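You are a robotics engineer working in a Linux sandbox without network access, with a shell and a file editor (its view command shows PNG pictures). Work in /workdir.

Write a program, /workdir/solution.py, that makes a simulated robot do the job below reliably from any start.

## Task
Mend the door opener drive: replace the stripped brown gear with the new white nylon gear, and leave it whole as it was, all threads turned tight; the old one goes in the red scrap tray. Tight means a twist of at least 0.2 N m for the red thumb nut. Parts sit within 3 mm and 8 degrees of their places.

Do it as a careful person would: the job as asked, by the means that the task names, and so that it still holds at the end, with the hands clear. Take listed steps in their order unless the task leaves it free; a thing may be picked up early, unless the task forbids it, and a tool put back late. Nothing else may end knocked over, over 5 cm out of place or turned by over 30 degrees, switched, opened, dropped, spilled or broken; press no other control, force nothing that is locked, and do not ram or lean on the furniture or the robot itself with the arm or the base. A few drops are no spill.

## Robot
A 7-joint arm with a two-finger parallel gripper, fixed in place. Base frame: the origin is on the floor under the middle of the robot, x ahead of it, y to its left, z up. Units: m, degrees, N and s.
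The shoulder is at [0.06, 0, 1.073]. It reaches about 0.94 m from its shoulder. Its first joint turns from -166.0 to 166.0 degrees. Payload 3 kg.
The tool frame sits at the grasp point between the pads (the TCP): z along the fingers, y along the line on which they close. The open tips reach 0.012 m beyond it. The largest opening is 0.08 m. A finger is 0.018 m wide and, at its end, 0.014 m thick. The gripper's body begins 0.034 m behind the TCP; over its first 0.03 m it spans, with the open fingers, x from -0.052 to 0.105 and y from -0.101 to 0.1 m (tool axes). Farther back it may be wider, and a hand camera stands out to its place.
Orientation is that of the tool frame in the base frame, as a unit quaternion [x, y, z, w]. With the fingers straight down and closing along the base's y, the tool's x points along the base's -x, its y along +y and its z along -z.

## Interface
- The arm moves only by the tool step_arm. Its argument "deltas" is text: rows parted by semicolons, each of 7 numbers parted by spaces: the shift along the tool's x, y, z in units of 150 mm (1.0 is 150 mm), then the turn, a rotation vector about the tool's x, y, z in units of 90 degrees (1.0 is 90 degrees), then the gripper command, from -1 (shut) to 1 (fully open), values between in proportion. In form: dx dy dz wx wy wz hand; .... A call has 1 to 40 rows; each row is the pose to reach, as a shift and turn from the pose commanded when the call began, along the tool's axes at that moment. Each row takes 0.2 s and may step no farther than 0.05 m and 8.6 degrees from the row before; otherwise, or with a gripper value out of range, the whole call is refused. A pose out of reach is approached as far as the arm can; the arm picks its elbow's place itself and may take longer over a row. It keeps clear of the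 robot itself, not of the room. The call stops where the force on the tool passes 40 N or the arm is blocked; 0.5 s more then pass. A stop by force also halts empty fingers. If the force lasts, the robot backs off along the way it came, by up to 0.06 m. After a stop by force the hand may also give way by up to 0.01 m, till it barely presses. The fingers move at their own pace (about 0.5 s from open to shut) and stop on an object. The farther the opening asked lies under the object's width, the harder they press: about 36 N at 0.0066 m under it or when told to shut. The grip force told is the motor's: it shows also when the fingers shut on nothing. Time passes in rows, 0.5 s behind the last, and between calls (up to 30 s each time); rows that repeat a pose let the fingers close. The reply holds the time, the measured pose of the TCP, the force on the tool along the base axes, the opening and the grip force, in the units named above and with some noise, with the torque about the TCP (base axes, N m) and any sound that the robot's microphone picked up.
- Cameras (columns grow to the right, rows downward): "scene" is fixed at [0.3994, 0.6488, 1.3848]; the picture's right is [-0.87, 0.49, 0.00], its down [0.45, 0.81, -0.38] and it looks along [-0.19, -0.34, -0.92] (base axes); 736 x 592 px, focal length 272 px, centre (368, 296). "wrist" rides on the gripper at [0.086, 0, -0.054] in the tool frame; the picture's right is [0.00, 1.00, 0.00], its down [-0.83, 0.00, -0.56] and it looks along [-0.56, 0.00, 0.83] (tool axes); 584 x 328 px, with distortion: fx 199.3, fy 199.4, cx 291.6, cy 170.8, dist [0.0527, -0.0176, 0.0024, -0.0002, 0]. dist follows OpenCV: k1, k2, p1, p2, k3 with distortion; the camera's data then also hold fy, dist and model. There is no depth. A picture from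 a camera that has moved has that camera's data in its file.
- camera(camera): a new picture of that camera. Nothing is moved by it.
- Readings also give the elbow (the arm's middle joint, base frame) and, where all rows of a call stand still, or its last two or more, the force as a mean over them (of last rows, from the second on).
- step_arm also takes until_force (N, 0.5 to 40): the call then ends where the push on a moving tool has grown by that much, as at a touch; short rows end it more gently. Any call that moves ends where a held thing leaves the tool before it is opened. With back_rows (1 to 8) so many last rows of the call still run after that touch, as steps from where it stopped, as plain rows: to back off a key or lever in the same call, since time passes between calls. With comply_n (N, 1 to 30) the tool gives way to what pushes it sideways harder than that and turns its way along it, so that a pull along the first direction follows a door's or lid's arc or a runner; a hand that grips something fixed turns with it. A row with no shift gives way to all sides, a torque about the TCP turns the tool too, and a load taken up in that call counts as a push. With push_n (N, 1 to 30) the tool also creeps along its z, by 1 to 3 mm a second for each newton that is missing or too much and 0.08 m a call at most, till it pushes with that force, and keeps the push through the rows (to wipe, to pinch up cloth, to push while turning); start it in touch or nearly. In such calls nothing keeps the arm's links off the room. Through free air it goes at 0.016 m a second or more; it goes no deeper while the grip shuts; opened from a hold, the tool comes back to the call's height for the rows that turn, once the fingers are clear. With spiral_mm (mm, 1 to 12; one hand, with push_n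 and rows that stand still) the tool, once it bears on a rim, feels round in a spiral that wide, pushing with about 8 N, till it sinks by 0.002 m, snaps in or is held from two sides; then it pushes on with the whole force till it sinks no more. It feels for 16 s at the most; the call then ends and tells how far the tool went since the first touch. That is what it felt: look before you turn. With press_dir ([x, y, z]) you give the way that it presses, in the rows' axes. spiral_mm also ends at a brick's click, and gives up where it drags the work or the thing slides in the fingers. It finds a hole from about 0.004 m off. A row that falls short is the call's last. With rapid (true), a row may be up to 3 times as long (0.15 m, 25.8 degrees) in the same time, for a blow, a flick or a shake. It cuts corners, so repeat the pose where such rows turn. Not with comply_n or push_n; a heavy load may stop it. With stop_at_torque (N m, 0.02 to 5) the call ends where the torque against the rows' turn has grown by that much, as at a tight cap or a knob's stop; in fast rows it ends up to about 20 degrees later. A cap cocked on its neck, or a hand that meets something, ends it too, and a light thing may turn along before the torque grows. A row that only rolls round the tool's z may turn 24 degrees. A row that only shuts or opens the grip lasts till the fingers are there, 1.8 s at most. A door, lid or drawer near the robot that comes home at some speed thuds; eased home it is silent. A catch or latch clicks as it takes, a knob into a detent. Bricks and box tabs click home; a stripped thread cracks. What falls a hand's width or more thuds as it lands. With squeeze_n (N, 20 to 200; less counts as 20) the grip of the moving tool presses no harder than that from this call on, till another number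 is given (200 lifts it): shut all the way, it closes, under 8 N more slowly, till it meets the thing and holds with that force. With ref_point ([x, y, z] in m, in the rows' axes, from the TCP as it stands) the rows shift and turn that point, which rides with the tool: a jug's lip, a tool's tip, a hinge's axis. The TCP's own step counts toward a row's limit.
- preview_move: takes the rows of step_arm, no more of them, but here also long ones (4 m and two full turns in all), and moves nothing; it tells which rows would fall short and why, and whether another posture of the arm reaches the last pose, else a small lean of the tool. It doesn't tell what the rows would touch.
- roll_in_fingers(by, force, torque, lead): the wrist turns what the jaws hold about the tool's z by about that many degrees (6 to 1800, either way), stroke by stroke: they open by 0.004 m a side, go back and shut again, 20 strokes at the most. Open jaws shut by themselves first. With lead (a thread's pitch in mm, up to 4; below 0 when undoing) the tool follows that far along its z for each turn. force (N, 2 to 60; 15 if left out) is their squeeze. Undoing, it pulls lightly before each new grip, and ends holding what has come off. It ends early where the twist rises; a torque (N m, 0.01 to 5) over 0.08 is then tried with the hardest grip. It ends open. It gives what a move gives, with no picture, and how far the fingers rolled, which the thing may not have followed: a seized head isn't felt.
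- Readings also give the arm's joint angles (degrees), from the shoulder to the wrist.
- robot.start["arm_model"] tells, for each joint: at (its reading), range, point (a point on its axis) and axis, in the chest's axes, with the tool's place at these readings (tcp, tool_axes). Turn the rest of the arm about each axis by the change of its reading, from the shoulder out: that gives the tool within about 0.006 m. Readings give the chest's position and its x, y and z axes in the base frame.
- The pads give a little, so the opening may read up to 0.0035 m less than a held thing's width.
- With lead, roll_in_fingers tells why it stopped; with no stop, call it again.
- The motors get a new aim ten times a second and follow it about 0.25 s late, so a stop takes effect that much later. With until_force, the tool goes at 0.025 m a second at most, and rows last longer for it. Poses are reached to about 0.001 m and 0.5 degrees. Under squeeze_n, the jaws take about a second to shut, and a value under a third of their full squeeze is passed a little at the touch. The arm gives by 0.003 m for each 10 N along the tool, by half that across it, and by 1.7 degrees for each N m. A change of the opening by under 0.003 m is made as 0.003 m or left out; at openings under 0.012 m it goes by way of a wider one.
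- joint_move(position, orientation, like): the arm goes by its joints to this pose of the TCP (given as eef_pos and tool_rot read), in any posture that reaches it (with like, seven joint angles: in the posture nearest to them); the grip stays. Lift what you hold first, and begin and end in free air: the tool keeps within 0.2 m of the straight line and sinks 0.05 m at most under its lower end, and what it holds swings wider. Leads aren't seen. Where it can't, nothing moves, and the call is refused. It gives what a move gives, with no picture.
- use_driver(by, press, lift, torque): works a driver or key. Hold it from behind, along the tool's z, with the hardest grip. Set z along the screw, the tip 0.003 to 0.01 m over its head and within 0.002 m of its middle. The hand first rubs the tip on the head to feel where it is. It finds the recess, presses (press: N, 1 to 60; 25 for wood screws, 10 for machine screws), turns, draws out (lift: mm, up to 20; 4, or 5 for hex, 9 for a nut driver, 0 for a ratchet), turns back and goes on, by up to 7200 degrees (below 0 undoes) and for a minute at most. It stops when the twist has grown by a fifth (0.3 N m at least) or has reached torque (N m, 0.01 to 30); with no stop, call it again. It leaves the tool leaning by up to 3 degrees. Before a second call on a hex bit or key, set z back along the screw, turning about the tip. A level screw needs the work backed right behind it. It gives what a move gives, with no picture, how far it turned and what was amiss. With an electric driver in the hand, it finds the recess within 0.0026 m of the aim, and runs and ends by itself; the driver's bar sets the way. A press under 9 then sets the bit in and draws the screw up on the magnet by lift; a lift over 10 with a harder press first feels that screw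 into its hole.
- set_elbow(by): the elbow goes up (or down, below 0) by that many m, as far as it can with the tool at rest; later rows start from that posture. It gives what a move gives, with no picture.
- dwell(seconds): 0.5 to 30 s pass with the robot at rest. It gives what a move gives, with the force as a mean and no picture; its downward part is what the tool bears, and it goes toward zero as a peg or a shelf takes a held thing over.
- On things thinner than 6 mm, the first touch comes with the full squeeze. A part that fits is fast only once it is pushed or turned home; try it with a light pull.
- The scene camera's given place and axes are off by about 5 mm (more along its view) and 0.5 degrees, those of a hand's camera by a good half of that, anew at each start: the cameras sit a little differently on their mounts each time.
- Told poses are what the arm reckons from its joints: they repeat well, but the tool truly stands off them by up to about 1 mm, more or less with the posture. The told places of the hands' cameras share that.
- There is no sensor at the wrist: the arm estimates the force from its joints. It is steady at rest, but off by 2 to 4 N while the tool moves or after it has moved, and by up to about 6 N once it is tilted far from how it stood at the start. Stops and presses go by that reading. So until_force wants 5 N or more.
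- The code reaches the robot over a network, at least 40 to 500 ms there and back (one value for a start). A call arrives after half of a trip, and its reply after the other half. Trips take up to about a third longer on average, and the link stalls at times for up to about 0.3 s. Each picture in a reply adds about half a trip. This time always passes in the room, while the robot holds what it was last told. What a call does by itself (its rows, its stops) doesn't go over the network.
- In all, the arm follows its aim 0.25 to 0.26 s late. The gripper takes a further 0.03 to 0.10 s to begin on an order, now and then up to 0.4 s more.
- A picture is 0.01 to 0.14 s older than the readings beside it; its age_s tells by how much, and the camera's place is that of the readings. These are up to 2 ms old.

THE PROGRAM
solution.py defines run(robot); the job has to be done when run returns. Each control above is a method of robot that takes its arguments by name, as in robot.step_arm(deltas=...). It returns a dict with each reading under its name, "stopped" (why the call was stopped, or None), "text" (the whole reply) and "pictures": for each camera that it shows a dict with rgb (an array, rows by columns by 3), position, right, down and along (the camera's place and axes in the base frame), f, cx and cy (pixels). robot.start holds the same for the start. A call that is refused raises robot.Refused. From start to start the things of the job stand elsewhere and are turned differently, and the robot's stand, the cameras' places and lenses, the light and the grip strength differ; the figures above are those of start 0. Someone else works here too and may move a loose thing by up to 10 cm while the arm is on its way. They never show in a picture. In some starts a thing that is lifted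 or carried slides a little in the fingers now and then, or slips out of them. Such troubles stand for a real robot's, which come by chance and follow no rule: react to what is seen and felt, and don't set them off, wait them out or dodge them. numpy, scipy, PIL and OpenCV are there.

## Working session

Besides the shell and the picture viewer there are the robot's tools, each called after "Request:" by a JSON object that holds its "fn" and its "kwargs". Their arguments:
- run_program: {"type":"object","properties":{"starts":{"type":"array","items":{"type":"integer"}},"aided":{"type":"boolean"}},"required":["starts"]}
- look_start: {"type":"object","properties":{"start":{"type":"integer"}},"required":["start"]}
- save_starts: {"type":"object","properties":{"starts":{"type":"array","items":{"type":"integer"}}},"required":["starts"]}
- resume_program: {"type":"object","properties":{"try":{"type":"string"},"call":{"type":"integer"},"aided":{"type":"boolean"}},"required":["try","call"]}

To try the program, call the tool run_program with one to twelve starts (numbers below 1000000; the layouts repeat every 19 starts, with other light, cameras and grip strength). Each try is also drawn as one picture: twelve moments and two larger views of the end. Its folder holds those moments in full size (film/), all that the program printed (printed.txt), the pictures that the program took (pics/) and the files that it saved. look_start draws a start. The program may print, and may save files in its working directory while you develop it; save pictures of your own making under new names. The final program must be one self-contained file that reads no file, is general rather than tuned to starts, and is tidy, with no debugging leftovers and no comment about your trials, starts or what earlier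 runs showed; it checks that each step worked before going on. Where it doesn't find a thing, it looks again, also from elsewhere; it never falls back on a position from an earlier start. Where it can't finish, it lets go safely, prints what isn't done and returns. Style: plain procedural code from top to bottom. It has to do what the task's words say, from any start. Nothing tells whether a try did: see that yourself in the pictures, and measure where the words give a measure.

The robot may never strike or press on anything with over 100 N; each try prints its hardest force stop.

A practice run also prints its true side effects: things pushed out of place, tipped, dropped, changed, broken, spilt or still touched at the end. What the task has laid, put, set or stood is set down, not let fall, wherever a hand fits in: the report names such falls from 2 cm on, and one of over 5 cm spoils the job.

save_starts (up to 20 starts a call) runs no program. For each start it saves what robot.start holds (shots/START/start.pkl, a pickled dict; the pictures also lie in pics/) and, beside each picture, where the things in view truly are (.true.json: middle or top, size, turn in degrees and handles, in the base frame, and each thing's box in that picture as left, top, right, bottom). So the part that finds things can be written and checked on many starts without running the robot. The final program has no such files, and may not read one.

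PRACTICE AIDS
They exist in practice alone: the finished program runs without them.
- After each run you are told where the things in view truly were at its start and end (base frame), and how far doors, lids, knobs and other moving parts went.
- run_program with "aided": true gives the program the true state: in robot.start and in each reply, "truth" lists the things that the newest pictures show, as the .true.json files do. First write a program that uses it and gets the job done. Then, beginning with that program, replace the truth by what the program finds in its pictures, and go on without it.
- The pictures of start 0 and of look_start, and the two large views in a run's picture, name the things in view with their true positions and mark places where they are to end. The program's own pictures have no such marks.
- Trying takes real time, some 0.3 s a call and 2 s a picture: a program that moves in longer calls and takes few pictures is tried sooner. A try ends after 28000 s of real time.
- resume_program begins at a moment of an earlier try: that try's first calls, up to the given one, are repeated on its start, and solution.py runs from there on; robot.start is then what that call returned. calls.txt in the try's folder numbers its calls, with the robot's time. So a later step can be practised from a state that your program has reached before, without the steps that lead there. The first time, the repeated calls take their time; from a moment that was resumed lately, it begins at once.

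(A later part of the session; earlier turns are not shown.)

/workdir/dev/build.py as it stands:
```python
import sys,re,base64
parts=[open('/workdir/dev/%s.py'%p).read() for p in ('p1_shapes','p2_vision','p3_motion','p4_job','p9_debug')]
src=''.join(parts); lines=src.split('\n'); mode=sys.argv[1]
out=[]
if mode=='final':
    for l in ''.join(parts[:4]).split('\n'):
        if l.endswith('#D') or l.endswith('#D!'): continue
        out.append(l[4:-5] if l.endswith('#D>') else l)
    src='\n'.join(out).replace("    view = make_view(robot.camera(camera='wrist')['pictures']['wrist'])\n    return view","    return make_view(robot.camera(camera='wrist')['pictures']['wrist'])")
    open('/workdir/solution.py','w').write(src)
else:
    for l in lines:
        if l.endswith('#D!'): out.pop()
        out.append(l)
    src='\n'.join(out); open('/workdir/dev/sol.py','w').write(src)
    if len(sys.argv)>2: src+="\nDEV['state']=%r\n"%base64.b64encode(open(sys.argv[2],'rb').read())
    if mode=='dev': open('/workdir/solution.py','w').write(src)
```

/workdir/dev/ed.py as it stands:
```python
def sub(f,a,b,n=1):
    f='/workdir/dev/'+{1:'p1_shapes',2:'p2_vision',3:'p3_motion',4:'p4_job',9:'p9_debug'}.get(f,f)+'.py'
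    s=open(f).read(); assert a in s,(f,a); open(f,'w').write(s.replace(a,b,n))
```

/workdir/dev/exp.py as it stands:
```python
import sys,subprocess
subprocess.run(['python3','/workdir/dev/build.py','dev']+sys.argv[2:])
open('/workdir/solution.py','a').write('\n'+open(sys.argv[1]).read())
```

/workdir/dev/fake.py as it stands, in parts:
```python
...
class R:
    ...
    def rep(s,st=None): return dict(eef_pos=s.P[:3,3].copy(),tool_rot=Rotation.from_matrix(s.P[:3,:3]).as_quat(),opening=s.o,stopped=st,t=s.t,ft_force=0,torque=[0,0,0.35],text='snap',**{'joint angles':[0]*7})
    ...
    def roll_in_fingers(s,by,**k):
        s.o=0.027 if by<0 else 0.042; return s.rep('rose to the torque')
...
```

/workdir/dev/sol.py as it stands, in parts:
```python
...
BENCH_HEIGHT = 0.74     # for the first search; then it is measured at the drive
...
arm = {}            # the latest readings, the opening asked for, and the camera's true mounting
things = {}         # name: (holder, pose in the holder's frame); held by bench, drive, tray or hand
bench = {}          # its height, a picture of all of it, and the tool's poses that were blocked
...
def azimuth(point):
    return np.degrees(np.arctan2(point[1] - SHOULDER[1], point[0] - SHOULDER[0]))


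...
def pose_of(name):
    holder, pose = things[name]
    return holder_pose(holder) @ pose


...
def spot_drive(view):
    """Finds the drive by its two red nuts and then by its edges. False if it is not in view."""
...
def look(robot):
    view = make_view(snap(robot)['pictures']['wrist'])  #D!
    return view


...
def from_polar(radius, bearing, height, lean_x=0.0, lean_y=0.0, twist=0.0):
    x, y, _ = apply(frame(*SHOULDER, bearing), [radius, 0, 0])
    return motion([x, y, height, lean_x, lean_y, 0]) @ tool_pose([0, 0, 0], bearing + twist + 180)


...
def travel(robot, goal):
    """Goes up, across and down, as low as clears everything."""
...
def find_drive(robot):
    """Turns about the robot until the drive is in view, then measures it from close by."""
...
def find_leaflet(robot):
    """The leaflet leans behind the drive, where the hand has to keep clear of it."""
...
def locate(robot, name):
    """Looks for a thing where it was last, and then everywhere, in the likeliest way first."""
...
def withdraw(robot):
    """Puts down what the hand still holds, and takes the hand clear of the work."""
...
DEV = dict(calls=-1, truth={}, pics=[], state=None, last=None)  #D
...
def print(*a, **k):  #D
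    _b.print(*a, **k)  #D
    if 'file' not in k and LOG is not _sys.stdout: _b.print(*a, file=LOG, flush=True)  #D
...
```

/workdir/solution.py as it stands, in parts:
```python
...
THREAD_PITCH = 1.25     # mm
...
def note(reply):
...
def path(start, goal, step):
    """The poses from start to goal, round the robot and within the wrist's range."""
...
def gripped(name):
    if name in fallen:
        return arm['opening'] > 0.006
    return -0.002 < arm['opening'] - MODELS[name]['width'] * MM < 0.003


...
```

```bash
cd /workdir && grep -B4 -A3 "passed its limit" runs/044_start124/log.txt | cut -c1-300; grep snug runs/044_start124/log.txt
```

```text
  [803 #251]    reply None z 880.9 F [-1.5, -0.4, 0.7] T [0.03, -0.22, 0.02] open 41.6 g 0.10 ['fingers rolled: 1030.0', 'strokes: 7']
  [803 #251] tighten, high by 3.05
  [870 #253]    reply None z 877.7 F [-1.6, -1.4, 1.5] T [0.18, -0.22, -0.08] open 41.9 g 0.00 ['fingers rolled: 1030.0', 'strokes: 7']
  [870 #253] tighten, high by -0.15
  [880 #255]    reply None z 882.1 F [-5.8, -5.6, 1.3] T [0.22, -0.36, -0.03] open 26.2 g 27.40 ['stopped: the force on the tool passed its limit at 56 N (the readings are from after the stop); the commanded pose is now the measured one', 'fingers rolled: 85.0', 'strokes: 2']
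  [880 #255] tighten, high by 4.25
  [887 #258]    reply (1, {}) z 879.9 F [-5.4, -2.5, 2.3] T [0.09, -0.31, 0.11] open 26.6 g 37.30 []
  [899 #269] snug [0.39 0.16 0.31 0.03 0.27 0.62 0.2  0.24 0.13 0.51 0.37]
  [899 #269] snug [0.39 0.16 0.31 0.03 0.27 0.62 0.2  0.24 0.13 0.51 0.37]
  [1090 #296] snug [0.7  0.59]
```

```bash
cd /workdir && grep -h "rose to the torque" runs/037_*/log.txt runs/044*/log.txt | sed -e 's/.*reply None//' -e "s/'stopped: the twist.*for',//" | head -30; grep "roll_in" -B1 runs/040_start124/calls.txt | tail -18 | tr '\n' ';'; echo; grep -n "fingers rolled" runs/044_start124/log.txt | cut -c1-150; sed -n '/STEP (.output-side nut., .drive/,/tighten/p' runs/044_start124/log.txt | cut -c1-200
```

```text
 z 881.4 F [-0.5, 0.0, 0.0] T [0.2, -0.23, 0.23] open 42.2 g 0.10 ['fingers rolled: 165.0', 'strokes: 4', 'stopped: the twist at the wrist rose to the torque asked for']
 z 881.2 F [-0.3, 0.1, 0.1] T [0.11, -0.45, 0.1] open 41.4 g 0.00 ['fingers rolled: 180.0', 'strokes: 4', 'stopped: the twist at the wrist rose to the torque asked for']
 z 882.2 F [1.2, -0.4, 0.2] T [0.2, 0.11, 0.05] open 41.9 g 0.10 ['fingers rolled: 83.0', 'strokes: 3', 'stopped: the twist at the wrist rose to the torque asked for']
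 z 881.0 F [0.3, 1.0, 0.2] T [-0.02, 0.1, -0.05] open 42.4 g 0.00 ['fingers rolled: 86.0', 'strokes: 3', 'stopped: the twist at the wrist rose to the torque asked for']
 z 882.5 F [0.7, -0.7, 0.4] T [-0.15, 0.04, 0.08] open 42.1 g 0.10 ['fingers rolled: 86.0', 'strokes: 3', 'stopped: the twist at the wrist rose to the torque asked for']
 z 881.8 F [-0.4, 0.1, 1.3] T [-0.25, 0.06, 0.14] open 41.6 g 0.00 ['fingers rolled: 224.0', 'strokes: 6', 'stopped: the twist at the wrist rose to the torque asked for']
 z 882.8 F [0.7, 0.6, 0.7] T [-0.12, 0.18, -0.05] open 41.3 g 0.00 ['fingers rolled: 124.0', 'strokes: 4', 'stopped: the twist at the wrist rose to the torque asked for']
 z 882.4 F [0.5, 1.2, -0.5] T [-0.14, 0.19, 0.07] open 42.2 g 0.00 ['fingers rolled: 180.0', 'strokes: 4', 'stopped: the twist at the wrist rose to the torque asked for']
 z 881.5 F [-0.6, -0.8, -0.5] T [-0.02, -0.01, 0.09] open 42.3 g 0.10 ['fingers rolled: 114.0', 'strokes: 3', 'stopped: the twist at the wrist rose to the torque asked for']
 z 881.7 F [-1.2, -0.6, 0.8] T [0.02, -0.09, -0.19] open 42.3 g 0.00 ['fingers rolled: 97.0', 'strokes: 3', 'stopped: the twist at the wrist rose to the torque asked for']
 z 881.3 F [0.5, -0.7, 3.1] T [-0.03, 0.05, 0.03] open 41.4 g 0.20 ['fingers rolled: 107.0', 'strokes: 3', 'stopped: the twist at the wrist rose to the torque asked for']
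 z 882.0 F [0.7, 1.1, 0.9] T [-0.02, 0.09, -0.04] open 42.2 g 0.10 ['fingers rolled: 164.0', 'strokes: 4', 'stopped: the twist at the wrist rose to the torque asked for']
 z 882.0 F [-3.9, 0.2, -2.1] T [-0.02, -0.34, -0.13] open 41.7 g 0.00 ['fingers rolled: 149.0', 'strokes: 4', 'stopped: the twist at the wrist rose to the torque asked for']
 z 882.1 F [-2.3, 1.8, -1.3] T [-0.07, -0.31, -0.08] open 42.3 g 0.00 ['fingers rolled: 180.0', 'strokes: 4', 'stopped: the twist at the wrist rose to the torque asked for']
 z 881.1 F [0.9, 3.0, 1.8] T [-0.29, 0.1, 0.04] open 41.4 g 0.10 ['fingers rolled: 64.0', 'strokes: 3', 'stopped: the twist at the wrist rose to the torque asked for']
 z 882.7 F [1.2, 2.4, 0.8] T [-0.24, 0.19, -0.04] open 42.2 g 0.00 ['fingers rolled: 97.0', 'strokes: 3', 'stopped: the twist at the wrist rose to the torque asked for']
 z 883.1 F [0.8, 0.4, -0.8] T [0.17, 0.21, 0.01] open 41.4 g 0.00 ['fingers rolled: 124.0', 'strokes: 4', 'stopped: the twist at the wrist rose to the torque asked for']
 z 883.5 F [0.5, 0.8, 2.0] T [0.02, 0.09, 0.09] open 42.1 g 0.00 ['fingers rolled: 180.0', 'strokes: 4', 'stopped: the twist at the wrist rose to the torque asked for']
 z 882.0 F [-0.1, -1.0, -1.9] T [0.08, 0.13, -0.06] open 42.5 g 0.10 ['fingers rolled: 103.0', 'strokes: 3', 'stopped: the twist at the wrist rose to the torque asked for']
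 z 881.4 F [0.0, -1.6, -1.0] T [0.04, 0.16, 0.27] open 41.3 g 0.00 ['fingers rolled: 124.0', 'strokes: 4', 'stopped: the twist at the wrist rose to the torque asked for']
 z 882.4 F [1.1, -1.2, 0.2] T [0.11, 0.06, 0.15] open 42.1 g 0.10 ['fingers rolled: 86.0', 'strokes: 3', 'stopped: the twist at the wrist rose to the torque asked for']
 z 882.4 F [0.5, -1.9, 0.0] T [0.16, -0.05, 0.17] open 41.2 g 0.00 ['fingers rolled: 124.0', 'strokes: 4', 'stopped: the twist at the wrist rose to the torque asked for']
 z 881.5 F [0.8, 0.4, -0.8] T [0.13, 0.04, 0.06] open 42.3 g 0.00 ['fingers rolled: 86.0', 'strokes: 3', 'stopped: the twist at the wrist rose to the torque asked for']
 z 882.4 F [0.4, 1.2, -1.4] T [0.01, -0.01, -0.02] open 42.3 g 0.10 ['fingers rolled: 164.0', 'strokes: 4', 'stopped: the twist at the wrist rose to the torque asked for']
 z 883.4 F [-2.9, -1.4, 1.0] T [0.14, -0.22, -0.11] open 41.2 g 0.00 ['fingers rolled: 124.0', 'strokes: 4', 'stopped: the twist at the wrist rose to the torque asked for']
65 406.3 s roll_in_fingers;--;67 413.3 s step_arm;68 436.0 s roll_in_fingers;--;255 748.8 s step_arm;256 810.2 s roll_in_fingers;257 814.6 s step_arm;258 877.1 s roll_in_fingers;259 881.5 s step_arm;260 897.6 s roll_in_fingers;--;291 941.1 s step_arm;292 1002.9 s roll_in_fingers;293 1006.9 s step_arm;294 1069.4 s roll_in_fingers;295 1073.6 s step_arm;296 1099.2 s roll_in_fingers;
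41:  [134 #38]    reply None z 882.7 F [-1.5, -0.7, 0.5] T [0.04, -0.1, -0.04] open 41.6 g 0.00 ['fingers rolled: -941.0', 'strokes: 7']
42:  [207 #41]    reply None z 888.2 F [-1.6, -1.5, -0.6] T [0.15, -0.15, -0.09] open 41.9 g 0.10 ['fingers rolled: -940.0', 'strokes: 6']
43:  [237 #44]    reply None z 895.0 F [-1.3, -1.2, 0.6] T [0.25, -0.1, -0.12] open 26.3 g 28.10 ['fingers rolled: -400.0', 'strokes: 3', 'stopped: it
57:  [337 #62]    reply None z 883.4 F [-0.5, -1.6, 0.2] T [0.21, -0.02, -0.02] open 42.0 g 0.00 ['fingers rolled: -920.0', 'strokes: 6']
58:  [408 #65]    reply None z 887.5 F [-0.5, -0.7, 1.2] T [0.07, -0.1, -0.06] open 41.3 g 0.10 ['fingers rolled: -920.0', 'strokes: 6']
59:  [438 #68]    reply None z 893.7 F [-1.0, -1.2, 1.3] T [0.07, -0.17, 0.06] open 26.8 g 27.60 ['fingers rolled: -380.0', 'strokes: 3', 'stopped: it
214:  [803 #251]    reply None z 880.9 F [-1.5, -0.4, 0.7] T [0.03, -0.22, 0.02] open 41.6 g 0.10 ['fingers rolled: 1030.0', 'strokes: 7']
216:  [870 #253]    reply None z 877.7 F [-1.6, -1.4, 1.5] T [0.18, -0.22, -0.08] open 41.9 g 0.00 ['fingers rolled: 1030.0', 'strokes: 7']
218:  [880 #255]    reply None z 882.1 F [-5.8, -5.6, 1.3] T [0.22, -0.36, -0.03] open 26.2 g 27.40 ['stopped: the force on the tool passed its limit 
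238:  [987 #287]    reply None z 880.9 F [-2.1, -1.3, 1.7] T [0.11, -0.31, 0.08] open 41.3 g 0.10 ['fingers rolled: 1020.0', 'strokes: 7']
240:  [1055 #289]    reply None z 877.9 F [-2.0, -1.4, 0.5] T [0.22, -0.16, 0.12] open 41.3 g 0.10 ['fingers rolled: 1020.0', 'strokes: 7']
242:  [1083 #291]    reply None z 883.4 F [-2.9, -1.4, 1.0] T [0.14, -0.22, -0.11] open 41.2 g 0.00 ['fingers rolled: 124.0', 'strokes: 4', 'stopped: 
  [720 #236] STEP ('output-side nut', 'drive') left 4
  [721 #237]    reply (1, {}) z 935.8 F [-2.1, -1.0, 0.5] T [0.19, -0.3, -0.01] open 41.8 g 0.00 []
  [725 #240] inspect output-side nut bench [ 0.3   0.02  0.23  0.    0.   -0.  ] edges 0.86
  [725 #240]    truth output-side nut [-1.3  0.8 -0.6  0. ] tilt 0 edges 0.86
  [728 #241]    reply (11, {'until_force': 8}) z 787.2 F [-1.4, -1.6, 1.3] T [0.23, -0.19, 0.14] open 41.8 g 0.00 []
  [731 #242]    reply (10, {'until_force': 8}) z 754.4 F [-1.0, -2.7, 1.5] T [0.37, -0.17, 0.04] open 41.8 g 0.10 []
  [733 #243]    reply (1, {}) z 754.3 F [-0.9, -2.7, 1.6] T [0.38, -0.17, 0.02] open 26.8 g 22.40 []
  [733 #244] in hand output-side nut [ 0.2   0.04  0.   -0.   -0.    0.  ] edges 0.70
  [738 #248] drive moved [ 0.31 -0.02  0.34  0.    0.    0.1 ] edges 0.68
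  [738 #248] in hand output-side nut [ 0.45 -0.   -0.    0.   -0.    0.  ] edges 0.76
  [742 #250]    reply (14, {'until_force': 8}) z 885.9 F [-0.7, -2.3, 1.7] T [0.37, -0.13, -0.01] open 26.6 g 36.90 ["stopped in row 8: the force on the tool changed by as much as was asked; the comma
  [742 #250] slide on output-side nut high by 0.55 off [-0.13  0.08]
  [803 #251]    reply None z 880.9 F [-1.5, -0.4, 0.7] T [0.03, -0.22, 0.02] open 41.6 g 0.10 ['fingers rolled: 1030.0', 'strokes: 7']
  [803 #251] tighten, high by 3.05
```

```bash
cd /workdir && cat > /tmp/e.py <<'EOF'
import sys; sys.path.insert(0,'/workdir/dev')
from ed import sub
sub(4,"""        note(robot.roll_in_fingers(by=-1800, force=30, lead=-THREAD_PITCH))
        if gripped(name):
""","""        stopped = note(robot.roll_in_fingers(by=-1800, force=30, lead=-THREAD_PITCH))
        if stopped and 'come off' in stopped:
""")
sub(4,"for force in (24, 33):","for force in (24, 29, 34):")
sub('fake',"s.rep('rose to the torque')","s.rep('come off')")
EOF
python3 /tmp/e.py && python3 dev/build.py lib && python3 dev/fake.py 1 2>&1 | tail -2; python3 dev/build.py final && python3 -c "import solution" && cp solution.py dev/final_v3.py; diff dev/final_v2.py solution.py; grep -h "fingers rolled: -" runs/0[2-4]*/log.txt | grep "open 2" | grep -vc "come off"
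```

```text
The drive is mended and the old gear is in the scrap tray.
1 t 425 calls 254 cpu 10
1203,1204c1203,1204
<         note(robot.roll_in_fingers(by=-1800, force=30, lead=-THREAD_PITCH))
<         if gripped(name):
---
>         stopped = note(robot.roll_in_fingers(by=-1800, force=30, lead=-THREAD_PITCH))
>         if stopped and 'come off' in stopped:
1328c1328
<     for force in (24, 33):
---
>     for force in (24, 29, 34):
0
```

Request:
{"fn": "run_program", "kwargs": {"starts": [131,132,133,134,135,136,137,138,139,140,141,142]}}

```text
start 131: the program ran to its end; ended at 1172 s after 327 calls; force stops 0; side effects: none; picture: runs/045_start131/film.png
truly, at the start (base frame, m): white nylon gear middle [0.731, 0.337, 0.754], turned 149.0 degrees; output gear middle [0.55, 0.554, 0.854], turned -35.0 degrees; gear bridge middle [0.528, 0.569, 0.858], turned -35.0 degrees; thrust collar middle [0.519, 0.576, 0.846], turned -35.0 degrees; red thumb nut middle [0.455, 0.62, 0.873], turned -35.0 degrees; red thumb nut middle [0.602, 0.519, 0.873], turned -35.0 degrees; drive sprocket middle [0.55, 0.554, 0.879], turned -35.0 degrees; stripped brown gear middle [0.519, 0.576, 0.826], turned -35.0 degrees; scrap tray top [0.298, 0.783, 0.744], turned -39.0 degrees
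truly, at the end (base frame, m): white nylon gear middle [0.518, 0.576, 0.826], turned -143.0 degrees; output gear middle [0.549, 0.554, 0.854], turned -51.0 degrees; gear bridge middle [0.528, 0.569, 0.858], turned -35.0 degrees; red thumb nut middle [0.455, 0.619, 0.873], turned -177.0 degrees; red thumb nut middle [0.601, 0.518, 0.873], turned 159.0 degrees; drive sprocket middle [0.549, 0.554, 0.879], turned -31.0 degrees; stripped brown gear middle [0.294, 0.778, 0.758], turned -63.0 degrees; scrap tray top [0.298, 0.783, 0.744], turned -39.0 degrees; motor pinion middle [0.487, 0.597, 0.819], turned to 0.0 degrees (shut 0.0, open 360.0)
truly, parts that move: motor pinion turns from 0 (shut) to 360 (open) degrees: 0 at the start, 0 to 0 on the way, 0 at the end
The drive is mended and the old gear is in the scrap tray.

start 132: the program ran to its end; ended at 1241 s after 381 calls; force stops 0; side effects: none; picture: runs/045_start132/film.png
truly, at the start (base frame, m): white nylon gear middle [0.565, 0.283, 0.754], turned 121.0 degrees; output gear middle [0.595, 0.48, 0.854], turned -47.0 degrees; gear bridge middle [0.577, 0.499, 0.858], turned -47.0 degrees; thrust collar middle [0.569, 0.507, 0.846], turned -47.0 degrees; red thumb nut middle [0.516, 0.563, 0.873], turned -47.0 degrees; red thumb nut middle [0.638, 0.434, 0.873], turned -47.0 degrees; drive sprocket middle [0.595, 0.479, 0.879], turned -47.0 degrees; stripped brown gear middle [0.569, 0.507, 0.826], turned -47.0 degrees; scrap tray top [0.492, 0.743, 0.744], turned -40.0 degrees
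truly, at the end (base frame, m): white nylon gear middle [0.568, 0.507, 0.826], turned 169.0 degrees; output gear middle [0.593, 0.479, 0.854], turned 170.0 degrees; gear bridge middle [0.576, 0.498, 0.858], turned -47.0 degrees; red thumb nut middle [0.515, 0.563, 0.873], turned -174.0 degrees; red thumb nut middle [0.637, 0.433, 0.873], turned 167.0 degrees; drive sprocket middle [0.594, 0.479, 0.879], turned -44.0 degrees; stripped brown gear middle [0.489, 0.74, 0.758], turned -80.0 degrees; scrap tray top [0.492, 0.743, 0.744], turned -40.0 degrees; motor pinion middle [0.541, 0.534, 0.819], turned to 0.0 degrees (shut 0.0, open 360.0); door opener drive middle [0.576, 0.498, 0.809], turned -47.0 degrees
truly, parts that move: motor pinion turns from 0 (shut) to 360 (open) degrees: 0 at the start, 0 to 0 on the way, 0 at the end
Trying again: the output gear slipped.
The drive is mended and the old gear is in the scrap tray.

start 133: the program ran to its end; ended at 74 s after 34 calls; force stops 0; side effects: none; picture: runs/045_start133/film.png
truly, at the start (base frame, m): white nylon gear middle [0.76, 0.534, 0.754], turned -2.0 degrees; output gear middle [0.534, 0.582, 0.854], turned -40.0 degrees; gear bridge middle [0.514, 0.599, 0.858], turned -40.0 degrees; thrust collar middle [0.504, 0.607, 0.846], turned -40.0 degrees; red thumb nut middle [0.445, 0.656, 0.873], turned -40.0 degrees; red thumb nut middle [0.582, 0.542, 0.873], turned -40.0 degrees; drive sprocket middle [0.534, 0.582, 0.879], turned -40.0 degrees; stripped brown gear middle [0.504, 0.607, 0.826], turned -40.0 degrees; scrap tray top [0.287, 0.767, 0.744], turned -76.0 degrees
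truly, at the end (base frame, m): white nylon gear middle [0.76, 0.534, 0.754], turned -2.0 degrees; output gear middle [0.534, 0.582, 0.854], turned -40.0 degrees; gear bridge middle [0.514, 0.599, 0.858], turned -40.0 degrees; red thumb nut middle [0.445, 0.656, 0.873], turned -40.0 degrees; red thumb nut middle [0.582, 0.542, 0.873], turned -40.0 degrees; drive sprocket middle [0.534, 0.582, 0.879], turned -40.0 degrees; stripped brown gear middle [0.504, 0.607, 0.826], turned -40.0 degrees; scrap tray top [0.287, 0.767, 0.744], turned -76.0 degrees
truly, parts that move: motor pinion turns from 0 (shut) to 360 (open) degrees: 0 at the start, 0 to 0 on the way, 0 at the end
Stopped: the arm did not reach its aim.
Still to do or check: sprocket to the bench, motor-side nut to the bench, output-side nut to the bench, bridge to the bench, output gear to the bench, collar to the bench, brown gear to the tray, white gear to the drive, collar to the drive, output gear to the drive, bridge to the drive, output-side nut to the drive, motor-side nut to the drive, sprocket to the drive, brown gear to the tray.
The hand is not clear yet: the arm did not reach its aim.
The hand is not clear yet: the arm did not reach its aim.
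The hand is not clear yet: the arm did not reach its aim.

start 134: the program ran to its end; ended at 1234 s after 384 calls; force stops 0; side effects: none; picture: runs/045_start134/film.png
truly, at the start (base frame, m): white nylon gear middle [0.787, 0.256, 0.754], turned -5.0 degrees; output gear middle [0.599, 0.374, 0.854], turned -44.0 degrees; gear bridge middle [0.58, 0.392, 0.858], turned -44.0 degrees; red thumb nut middle [0.515, 0.453, 0.873], turned -44.0 degrees; red thumb nut middle [0.644, 0.33, 0.873], turned -44.0 degrees; drive sprocket middle [0.599, 0.374, 0.879], turned -44.0 degrees; stripped brown gear middle [0.571, 0.4, 0.826], turned -44.0 degrees; scrap tray top [0.444, 0.55, 0.744], turned -45.0 degrees
truly, at the end (base frame, m): white nylon gear middle [0.571, 0.399, 0.826], turned 64.0 degrees; output gear middle [0.598, 0.372, 0.854], turned -44.0 degrees; gear bridge middle [0.579, 0.391, 0.858], turned -44.0 degrees; red thumb nut middle [0.515, 0.453, 0.873], turned -172.0 degrees; red thumb nut middle [0.643, 0.329, 0.873], turned 148.0 degrees; drive sprocket middle [0.598, 0.372, 0.879], turned -42.0 degrees; stripped brown gear middle [0.452, 0.556, 0.758], turned -68.0 degrees; scrap tray top [0.444, 0.55, 0.744], turned -45.0 degrees; motor pinion middle [0.543, 0.425, 0.819], turned to 0.0 degrees (shut 0.0, open 360.0); door opener drive middle [0.579, 0.391, 0.809], turned -44.0 degrees; red scrap tray middle [0.444, 0.55, 0.755], turned -45.0 degrees
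truly, parts that move: motor pinion turns from 0 (shut) to 360 (open) degrees: 0 at the start, 0 to 0 on the way, 0 at the end
Trying again: the white gear slipped.
Trying again: the sprocket slipped.
The drive is mended and the old gear is in the scrap tray.

start 135: the program ran to its end; ended at 1156 s after 331 calls; force stops 0; side effects: none; picture: runs/045_start135/film.png
truly, at the start (base frame, m): white nylon gear middle [0.61, 0.45, 0.754], turned -168.0 degrees; output gear middle [0.438, 0.538, 0.854], turned -38.0 degrees; gear bridge middle [0.417, 0.554, 0.858], turned -38.0 degrees; red thumb nut middle [0.347, 0.608, 0.873], turned -38.0 degrees; red thumb nut middle [0.488, 0.499, 0.873], turned -38.0 degrees; drive sprocket middle [0.438, 0.538, 0.879], turned -38.0 degrees; stripped brown gear middle [0.408, 0.561, 0.826], turned -38.0 degrees; scrap tray top [0.19, 0.629, 0.744], turned -35.0 degrees; red scrap tray middle [0.19, 0.629, 0.755], turned -35.0 degrees; motor pinion middle [0.378, 0.584, 0.819], turned to 0.0 degrees (shut 0.0, open 360.0)
truly, at the end (base frame, m): white nylon gear middle [0.408, 0.56, 0.826], turned -146.0 degrees; output gear middle [0.437, 0.537, 0.854], turned -38.0 degrees; gear bridge middle [0.417, 0.553, 0.858], turned -38.0 degrees; red thumb nut middle [0.347, 0.607, 0.873], turned -147.0 degrees; red thumb nut middle [0.487, 0.498, 0.873], turned -162.0 degrees; drive sprocket middle [0.437, 0.536, 0.879], turned -37.0 degrees; stripped brown gear middle [0.191, 0.63, 0.758], turned -44.0 degrees; scrap tray top [0.19, 0.629, 0.744], turned -35.0 degrees; motor pinion middle [0.377, 0.583, 0.819], turned to 0.0 degrees (shut 0.0, open 360.0); red scrap tray middle [0.19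, 0.629, 0.755], turned -35.0 degrees; door opener drive middle [0.417, 0.553, 0.809], turned -38.0 degrees
truly, parts that move: motor pinion turns from 0 (shut) to 360 (open) degrees: 0 at the start, 0 to 0 on the way, 0 at the end
The drive is mended and the old gear is in the scrap tray.

start 136: the program ran to its end; ended at 1251 s after 347 calls; force stops 0; side effects: none; picture: runs/045_start136/film.png
truly, at the start (base frame, m): white nylon gear middle [0.762, 0.305, 0.754], turned -123.0 degrees; output gear middle [0.601, 0.535, 0.854], turned -38.0 degrees; gear bridge middle [0.581, 0.551, 0.858], turned -38.0 degrees; red thumb nut middle [0.511, 0.606, 0.873], turned -38.0 degrees; red thumb nut middle [0.651, 0.496, 0.873], turned -38.0 degrees; drive sprocket middle [0.602, 0.534, 0.879], turned -38.0 degrees; stripped brown gear middle [0.572, 0.558, 0.826], turned -38.0 degrees; scrap tray top [0.404, 0.729, 0.744], turned -19.0 degrees; motor pinion middle [0.542, 0.582, 0.819], turned to 0.0 degrees (shut 0.0, open 360.0)
truly, at the end (base frame, m): white nylon gear middle [0.572, 0.558, 0.826], turned -75.0 degrees; output gear middle [0.601, 0.535, 0.854], turned -38.0 degrees; gear bridge middle [0.581, 0.551, 0.858], turned -38.0 degrees; red thumb nut middle [0.511, 0.606, 0.873], turned 178.0 degrees; red thumb nut middle [0.651, 0.496, 0.873], turned 139.0 degrees; drive sprocket middle [0.601, 0.534, 0.879], turned -34.0 degrees; stripped brown gear middle [0.384, 0.729, 0.758], turned -28.0 degrees; scrap tray top [0.404, 0.729, 0.744], turned -19.0 degrees; motor pinion middle [0.542, 0.582, 0.819], turned to 0.0 degrees (shut 0.0, open 360.0)
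truly, parts that move: motor pinion turns from 0 (shut) to 360 (open) degrees: 0 at the start, 0 to 0 on the way, 0 at the end
Trying again: the sprocket slid in the fingers.
The drive is mended and the old gear is in the scrap tray.

start 137: the program ran to its end; ended at 1191 s after 314 calls; force stops 0; side effects: none; picture: runs/045_start137/film.png
truly, at the start (base frame, m): white nylon gear middle [0.558, 0.069, 0.754], turned -125.0 degrees; output gear middle [0.616, 0.279, 0.854], turned -57.0 degrees; gear bridge middle [0.601, 0.3, 0.858], turned -57.0 degrees; red thumb nut middle [0.553, 0.375, 0.873], turned -57.0 degrees; red thumb nut middle [0.65, 0.226, 0.873], turned -57.0 degrees; drive sprocket middle [0.616, 0.278, 0.879], turned -57.0 degrees; stripped brown gear middle [0.595, 0.31, 0.826], turned -57.0 degrees; scrap tray top [0.381, 0.503, 0.744], turned -95.0 degrees; motor pinion middle [0.574, 0.342, 0.819], turned to 0.0 degrees (shut 0.0, open 360.0)
truly, at the end (base frame, m): white nylon gear middle [0.595, 0.31, 0.826], turned -57.0 degrees; output gear middle [0.615, 0.278, 0.854], turned -56.0 degrees; gear bridge middle [0.601, 0.3, 0.858], turned -57.0 degrees; red thumb nut middle [0.552, 0.375, 0.873], turned -161.0 degrees; red thumb nut middle [0.65, 0.226, 0.873], turned 161.0 degrees; drive sprocket middle [0.615, 0.278, 0.879], turned -52.0 degrees; stripped brown gear middle [0.385, 0.526, 0.758], turned -59.0 degrees; scrap tray top [0.381, 0.503, 0.744], turned -95.0 degrees; red scrap tray middle [0.381, 0.503, 0.755], turned -95.0 degrees; motor pinion middle [0.574, 0.342, 0.819], turned to 0.0 degrees (shut 0.0, open 360.0); door opener drive middle [0.601, 0.3, 0.809], turned -57.0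 degrees
truly, parts that move: motor pinion turns from 0 (shut) to 360 (open) degrees: 0 at the start, 0 to 0 on the way, 0 at the end
The drive is mended and the old gear is in the scrap tray.

start 138: the program ran to its end; ended at 808 s after 341 calls; force stops 0; side effects: opener output on the floor; picture: runs/045_start138/film.png
truly, at the start (base frame, m): white nylon gear middle [0.73, 0.398, 0.754], turned -47.0 degrees; output gear middle [0.546, 0.462, 0.854], turned -47.0 degrees; gear bridge middle [0.528, 0.481, 0.858], turned -47.0 degrees; red thumb nut middle [0.468, 0.546, 0.873], turned -47.0 degrees; red thumb nut middle [0.589, 0.416, 0.873], turned -47.0 degrees; drive sprocket middle [0.546, 0.461, 0.879], turned -47.0 degrees; stripped brown gear middle [0.52, 0.489, 0.826], turned -47.0 degrees; scrap tray top [0.396, 0.672, 0.744], turned -78.0 degrees; motor pinion middle [0.494, 0.517, 0.819], turned to 0.0 degrees (shut 0.0, open 360.0)
truly, at the end (base frame, m): white nylon gear middle [0.73, 0.398, 0.754], turned -47.0 degrees; output gear middle [0.304, -0.09, 0.017], turned 67.0 degrees; gear bridge middle [0.393, 0.345, 0.746], turned -47.0 degrees; thrust collar middle [0.52, 0.489, 0.846], turned -47.0 degrees; red thumb nut middle [0.394, 0.45, 0.749], turned -133.0 degrees; red thumb nut middle [0.664, 0.346, 0.749], turned -80.0 degrees; drive sprocket middle [0.469, 0.375, 0.749], turned -38.0 degrees; stripped brown gear middle [0.52, 0.489, 0.826], turned -47.0 degrees; scrap tray top [0.396, 0.672, 0.744], turned -78.0 degrees; motor pinion middle [0.494, 0.517, 0.819], turned to -0.0 degrees (shut 0.0, open 360.0); door opener drive middle [0.528, 0.481, 0.809], turned -47.0 degrees
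truly, parts that move: motor pinion turns from 0 (shut) to 360 (open) degrees: 0 at the start, 0 to 0 on the way, -0 at the end
Trying again: the output gear slipped.
Trying again: the output gear was not found.
Trying again: the output gear was not found.
Trying again: the output gear was not found.
Trying again: the output gear was not found.
Trying again: the output gear was not found.
Trying again: the output gear was not found.
Trying again: the output gear was not found.
Trying again: the output gear was not found.
Trying again: the output gear was not found.
Trying again: the output gear was not found.
Trying again: the output gear was not found.
Stopped: the output gear could not be brought to the bench.
Still to do or check: output gear to the bench, collar to the bench, brown gear to the tray, white gear to the drive, collar to the drive, output gear to the drive, bridge to the drive, output-side nut to the drive, motor-side nut to the drive, sprocket to the drive, brown gear to the tray.

start 139: the program ran to its end; ended at 1240 s after 332 calls; force stops 0; side effects: none; picture: runs/045_start139/film.png
truly, at the start (base frame, m): white nylon gear middle [0.709, 0.339, 0.754], turned 28.0 degrees; output gear middle [0.6, 0.461, 0.854], turned -52.0 degrees; gear bridge middle [0.584, 0.481, 0.858], turned -52.0 degrees; thrust collar middle [0.576, 0.491, 0.846], turned -52.0 degrees; red thumb nut middle [0.529, 0.551, 0.873], turned -52.0 degrees; red thumb nut middle [0.638, 0.411, 0.873], turned -52.0 degrees; drive sprocket middle [0.6, 0.46, 0.879], turned -52.0 degrees; stripped brown gear middle [0.576, 0.491, 0.826], turned -52.0 degrees; scrap tray top [0.397, 0.655, 0.744], turned -36.0 degrees
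truly, at the end (base frame, m): white nylon gear middle [0.576, 0.49, 0.826], turned 19.0 degrees; output gear middle [0.599, 0.46, 0.854], turned -52.0 degrees; gear bridge middle [0.583, 0.481, 0.858], turned -52.0 degrees; red thumb nut middle [0.529, 0.551, 0.873], turned -161.0 degrees; red thumb nut middle [0.638, 0.41, 0.873], turned 172.0 degrees; drive sprocket middle [0.599, 0.46, 0.879], turned -48.0 degrees; stripped brown gear middle [0.395, 0.649, 0.758], turned -61.0 degrees; scrap tray top [0.397, 0.655, 0.744], turned -36.0 degrees; motor pinion middle [0.553, 0.52, 0.819], turned to 0.0 degrees (shut 0.0, open 360.0)
truly, parts that move: motor pinion turns from 0 (shut) to 360 (open) degrees: 0 at the start, 0 to 0 on the way, 0 at the end
The drive is mended and the old gear is in the scrap tray.

start 140: the program ran to its end; ended at 1128 s after 327 calls; force stops 0; side effects: none; picture: runs/045_start140/film.png
truly, at the start (base frame, m): white nylon gear middle [0.603, -0.203, 0.754], turned -90.0 degrees; output gear middle [0.623, 0.07, 0.854], turned -76.0 degrees; gear bridge middle [0.617, 0.095, 0.858], turned -76.0 degrees; red thumb nut middle [0.595, 0.181, 0.873], turned -76.0 degrees; red thumb nut middle [0.639, 0.009, 0.873], turned -76.0 degrees; drive sprocket middle [0.623, 0.07, 0.879], turned -76.0 degrees; stripped brown gear middle [0.614, 0.107, 0.826], turned -76.0 degrees; scrap tray top [0.53, 0.4, 0.744], turned -43.0 degrees; red scrap tray middle [0.53, 0.4, 0.755], turned -43.0 degrees
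truly, at the end (base frame, m): white nylon gear middle [0.614, 0.107, 0.826], turned -4.0 degrees; output gear middle [0.623, 0.07, 0.854], turned -75.0 degrees; gear bridge middle [0.617, 0.095, 0.858], turned -76.0 degrees; red thumb nut middle [0.595, 0.182, 0.873], turned 145.0 degrees; red thumb nut middle [0.638, 0.009, 0.873], turned 151.0 degrees; drive sprocket middle [0.623, 0.07, 0.879], turned -73.0 degrees; stripped brown gear middle [0.535, 0.404, 0.758], turned -83.0 degrees; scrap tray top [0.53, 0.4, 0.744], turned -43.0 degrees; motor pinion middle [0.604, 0.144, 0.819], turned to -0.0 degrees (shut 0.0, open 360.0); red scrap tray middle [0.53, 0.4, 0.755], turned -43.0 degrees; door opener drive middle [0.616, 0.095, 0.809], turned -76.0 degrees
truly, parts that move: motor pinion turns from 0 (shut) to 360 (open) degrees: 0 at the start, 0 to 0 on the way, -0 at the end
The drive is mended and the old gear is in the scrap tray.

start 141: the program ran to its end; ended at 1268 s after 344 calls; force stops 0; side effects: none; picture: runs/045_start141/film.png
truly, at the start (base frame, m): white nylon gear middle [0.625, 0.223, 0.754], turned 63.0 degrees; output gear middle [0.66, 0.411, 0.854], turned -53.0 degrees; gear bridge middle [0.644, 0.432, 0.858], turned -53.0 degrees; thrust collar middle [0.637, 0.442, 0.846], turned -53.0 degrees; red thumb nut middle [0.591, 0.503, 0.873], turned -53.0 degrees; red thumb nut middle [0.697, 0.361, 0.873], turned -53.0 degrees; drive sprocket middle [0.66, 0.411, 0.879], turned -53.0 degrees; stripped brown gear middle [0.637, 0.442, 0.826], turned -53.0 degrees; scrap tray top [0.48, 0.655, 0.744], turned -57.0 degrees
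truly, at the end (base frame, m): white nylon gear middle [0.637, 0.441, 0.826], turned 126.0 degrees; output gear middle [0.659, 0.411, 0.854], turned -52.0 degrees; gear bridge middle [0.644, 0.432, 0.858], turned -53.0 degrees; red thumb nut middle [0.591, 0.503, 0.873], turned -178.0 degrees; red thumb nut middle [0.697, 0.36, 0.873], turned 141.0 degrees; drive sprocket middle [0.659, 0.41, 0.879], turned -50.0 degrees; stripped brown gear middle [0.493, 0.639, 0.758], turned -66.0 degrees; scrap tray top [0.48, 0.655, 0.744], turned -57.0 degrees; motor pinion middle [0.614, 0.472, 0.819], turned to 0.0 degrees (shut 0.0, open 360.0)
truly, parts that move: motor pinion turns from 0 (shut) to 360 (open) degrees: 0 at the start, 0 to 0 on the way, 0 at the end
The drive is mended and the old gear is in the scrap tray.

start 142: the program ran to its end; ended at 1222 s after 365 calls; force stops 0; side effects: none; picture: runs/045_start142/film.png
truly, at the start (base frame, m): white nylon gear middle [0.587, 0.451, 0.754], turned 124.0 degrees; output gear middle [0.395, 0.495, 0.854], turned -32.0 degrees; gear bridge middle [0.372, 0.508, 0.858], turned -32.0 degrees; red thumb nut middle [0.297, 0.555, 0.873], turned -32.0 degrees; red thumb nut middle [0.448, 0.462, 0.873], turned -32.0 degrees; drive sprocket middle [0.395, 0.494, 0.879], turned -32.0 degrees; stripped brown gear middle [0.362, 0.515, 0.826], turned -32.0 degrees; scrap tray top [0.134, 0.676, 0.744], turned -54.0 degrees; motor pinion middle [0.33, 0.535, 0.819], turned to 0.0 degrees (shut 0.0, open 360.0)
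truly, at the end (base frame, m): white nylon gear middle [0.362, 0.515, 0.826], turned -140.0 degrees; output gear middle [0.394, 0.495, 0.854], turned -32.0 degrees; gear bridge middle [0.372, 0.508, 0.858], turned -32.0 degrees; red thumb nut middle [0.297, 0.555, 0.873], turned -137.0 degrees; red thumb nut middle [0.448, 0.462, 0.873], turned -163.0 degrees; drive sprocket middle [0.395, 0.495, 0.879], turned -27.0 degrees; stripped brown gear middle [0.147, 0.66, 0.758], turned -49.0 degrees; scrap tray top [0.134, 0.676, 0.744], turned -54.0 degrees; motor pinion middle [0.33, 0.535, 0.819], turned to 0.0 degrees (shut 0.0, open 360.0); door opener drive middle [0.372, 0.508, 0.809], turned -32.0 degrees; red scrap tray middle [0.134, 0.676, 0.755], turned -54.0 degrees
truly, parts that move: motor pinion turns from 0 (shut) to 360 (open) degrees: 0 at the start, 0 to 0 on the way, 0 at the end
Trying again: the white gear sits askew in the fingers.
Trying again: the sprocket slid in the fingers.
The drive is mended and the old gear is in the scrap tray.
```

```bash
cd /workdir && cat > dev/x/full.py <<'EOF'
import glob,cv2,numpy as np,sys
r,lo,hi=sys.argv[1],int(sys.argv[2]),int(sys.argv[3]); T=[]
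for f in sorted(glob.glob(r+'/pics/*_wrist.png')):
    n=int(f.split('/')[-1].split('_')[0])
    if lo<=n<=hi:
        im=cv2.imread(f); cv2.putText(im,str(n),(4,16),0,0.55,(255,0,255),1); T.append(im)
while len(T)%2: T.append(T[0]*0)
cv2.imwrite(sys.argv[4],np.vstack([np.hstack(T[i:i+2]) for i in range(0,len(T),2)]))
EOF
python3 dev/x/full.py runs/045_start133 1 14 /tmp/a.png; ls runs/045_start138/pics | grep png | head -30 | tr '\n' ' '; python3 dev/x/full.py runs/045_start138 112 136 /tmp/b.png; sed -n 95,115p runs/045_start138/calls.txt | tr '\n' ';'
```

```text
000_scene.png 000_wrist.png 001_wrist.png 003_wrist.png 005_wrist.png 008_wrist.png 013_wrist.png 016_wrist.png 036_wrist.png 040_wrist.png 067_wrist.png 069_wrist.png 093_wrist.png 098_wrist.png 114_wrist.png 117_wrist.png 126_wrist.png 129_wrist.png 132_wrist.png 134_wrist.png 136_wrist.png 137_wrist.png 139_wrist.png 141_wrist.png 144_wrist.png 149_wrist.png 151_wrist.png 153_wrist.png 155_wrist.png 157_wrist.png 95 474.8 s camera;96 476.0 s step_arm;97 478.0 s step_arm;98 478.1 s camera;99 480.5 s step_arm;100 483.6 s step_arm;101 484.6 s step_arm;102 487.0 s step_arm;103 488.0 s step_arm;104 491.3 s step_arm;105 492.1 s step_arm;106 493.0 s step_arm;107 493.1 s camera;108 494.4 s step_arm;109 496.4 s step_arm;110 496.5 s camera;111 499.0 s step_arm;112 499.0 s camera;113 502.8 s step_arm;114 502.9 s camera;115 506.1 s step_arm;
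```

View /tmp/a.png

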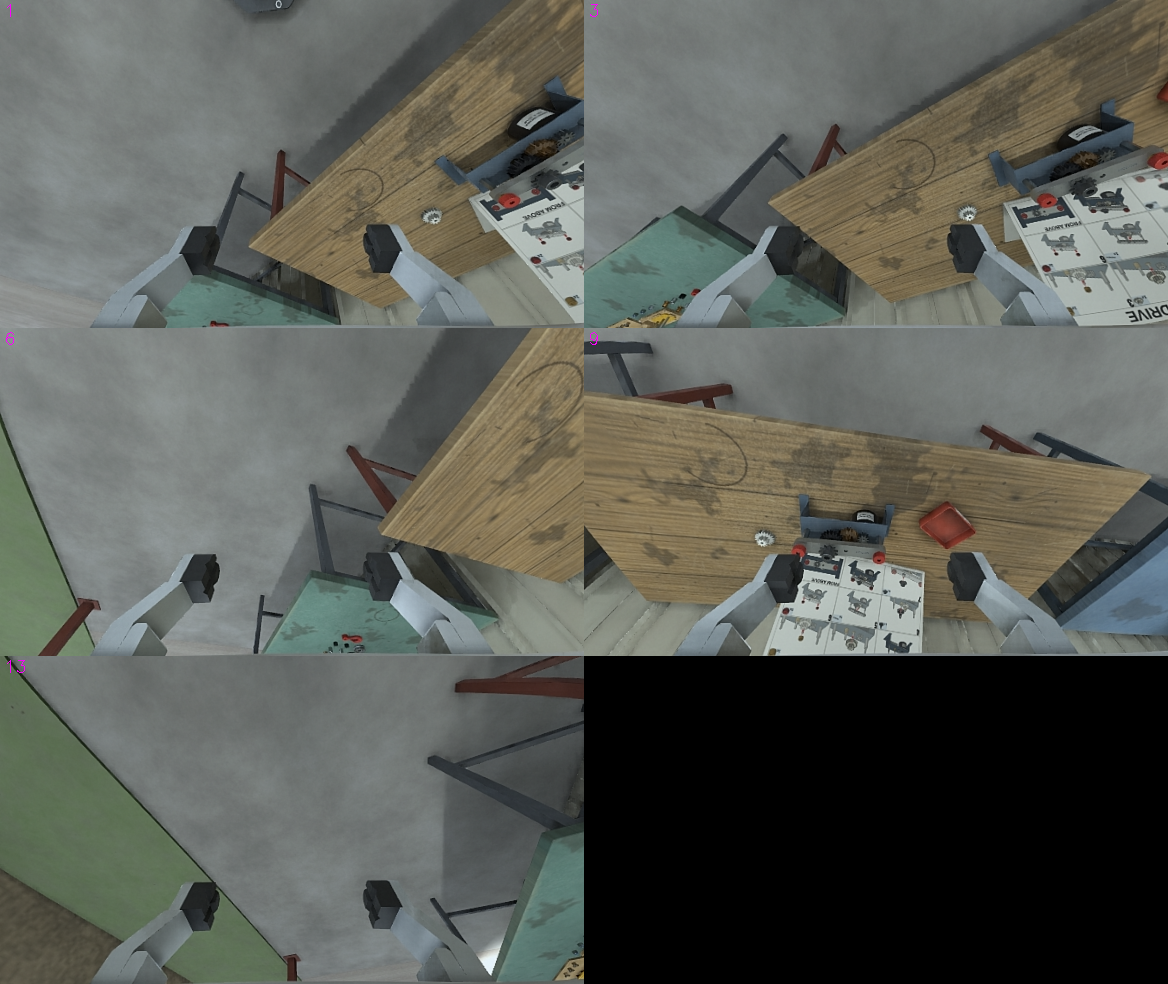

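View /tmp/b.png

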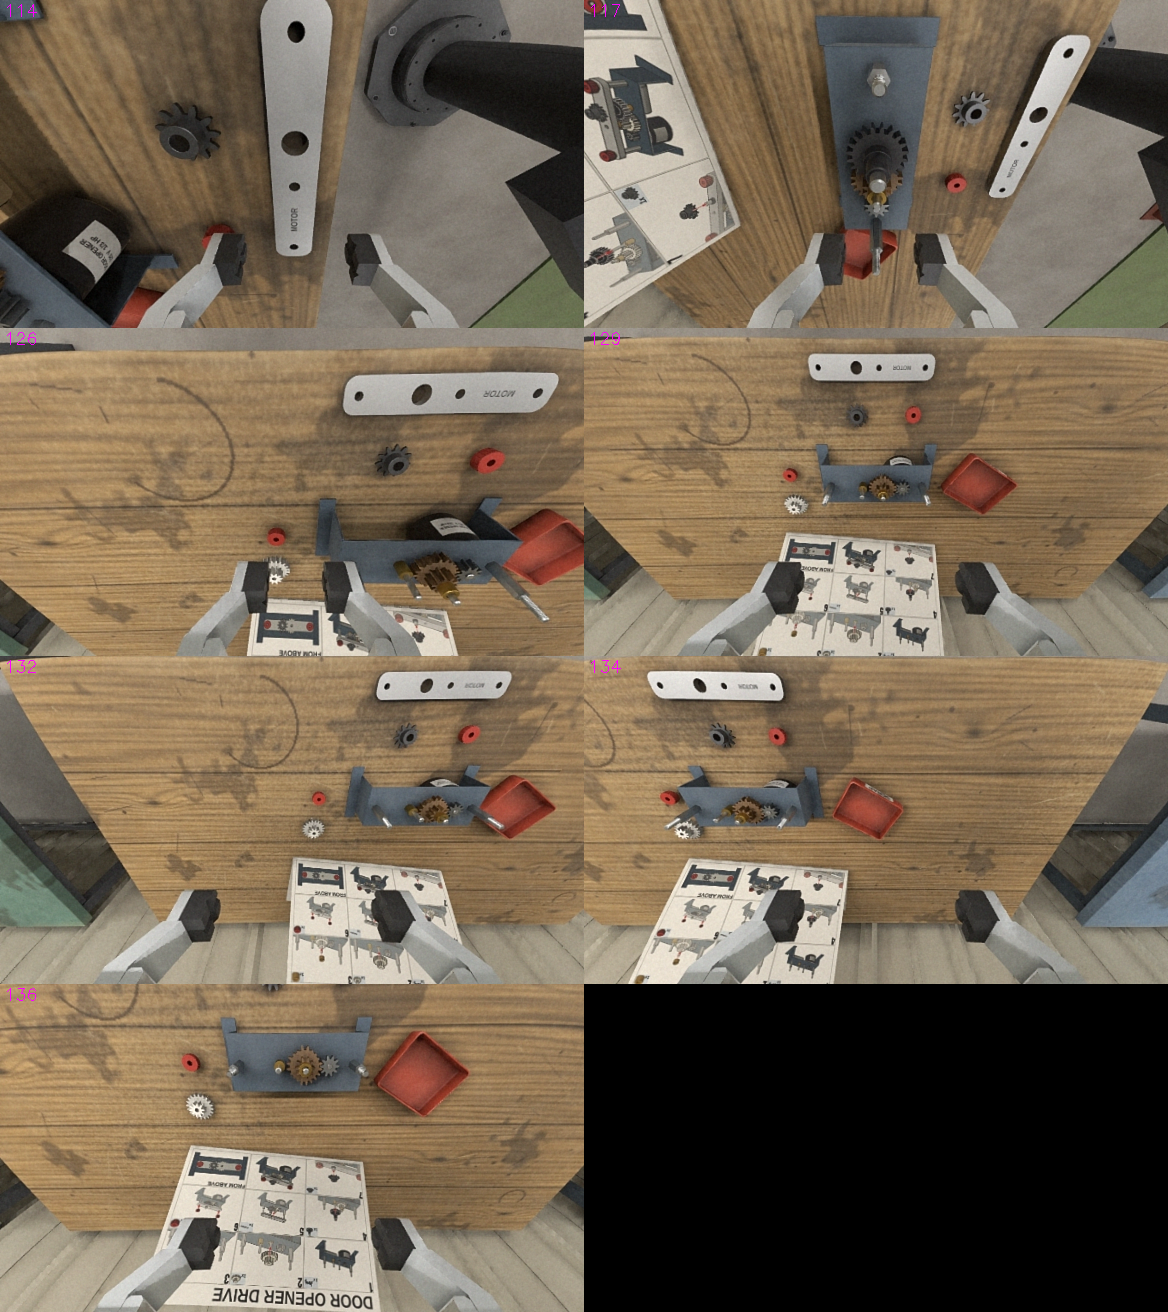

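```bash
cd /workdir && cat > /tmp/e.py <<'EOF'
import sys; sys.path.insert(0,'/workdir/dev')
from ed import sub
sub(4,"""    sweep = [bearing + turn for turn in (0, -40, 40, -80, 80, -120, 120, -160, -200)]
    sweep = [from_polar(radius, angle, 1.12) for radius in (0.48, 0.56) for angle in sweep
             if abs(angle) < 150]
""","""    angles = sorted(range(-105, 106, 15), key=lambda angle: abs(angle - bearing))
    sweep = [from_polar(0.52 if angle % 30 else 0.58, angle, 1.12) for angle in angles]
""")
EOF
python3 /tmp/e.py && cat > dev/x/e11.py <<'EOF'
def run(robot):
    bench.update(height=BENCH_HEIGHT, blocked=[])
    arm.update(mount=np.eye(4), jaws=0.08, snapped=False)
    note(robot.start)
    try:
        find_drive(robot); n = len(DEV['pics'])
        find_leaflet(robot); locate(robot, 'tray'); locate(robot, 'white gear')
        print('pics', n, len(DEV['pics']), 'leaflet' in things, robot.dwell(seconds=0.5)['joint angles'])
        az, keep, out = azimuth(pose_of('drive')[:3, 3]), dict(things), []
        for angle in range(-105, 106, 15):
            if abs(angle - az) < 32:
                things.update(keep)
                travel(robot, from_polar(0.52 if angle % 30 else 0.58, angle, 1.12))
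                things.clear()
                ok = spot_drive(look(robot))
                out.append('%d:%s' % (angle - az, '%.0f' % (1000 * np.linalg.norm((pose_of('drive') - keep['drive'][1])[:2, 3])) if ok else 'no'))
        print(*out)
    except RuntimeError as e:
        print(e)
    withdraw(robot)
EOF
python3 dev/exp.py dev/x/e11.py
```

```text
(no output)
```

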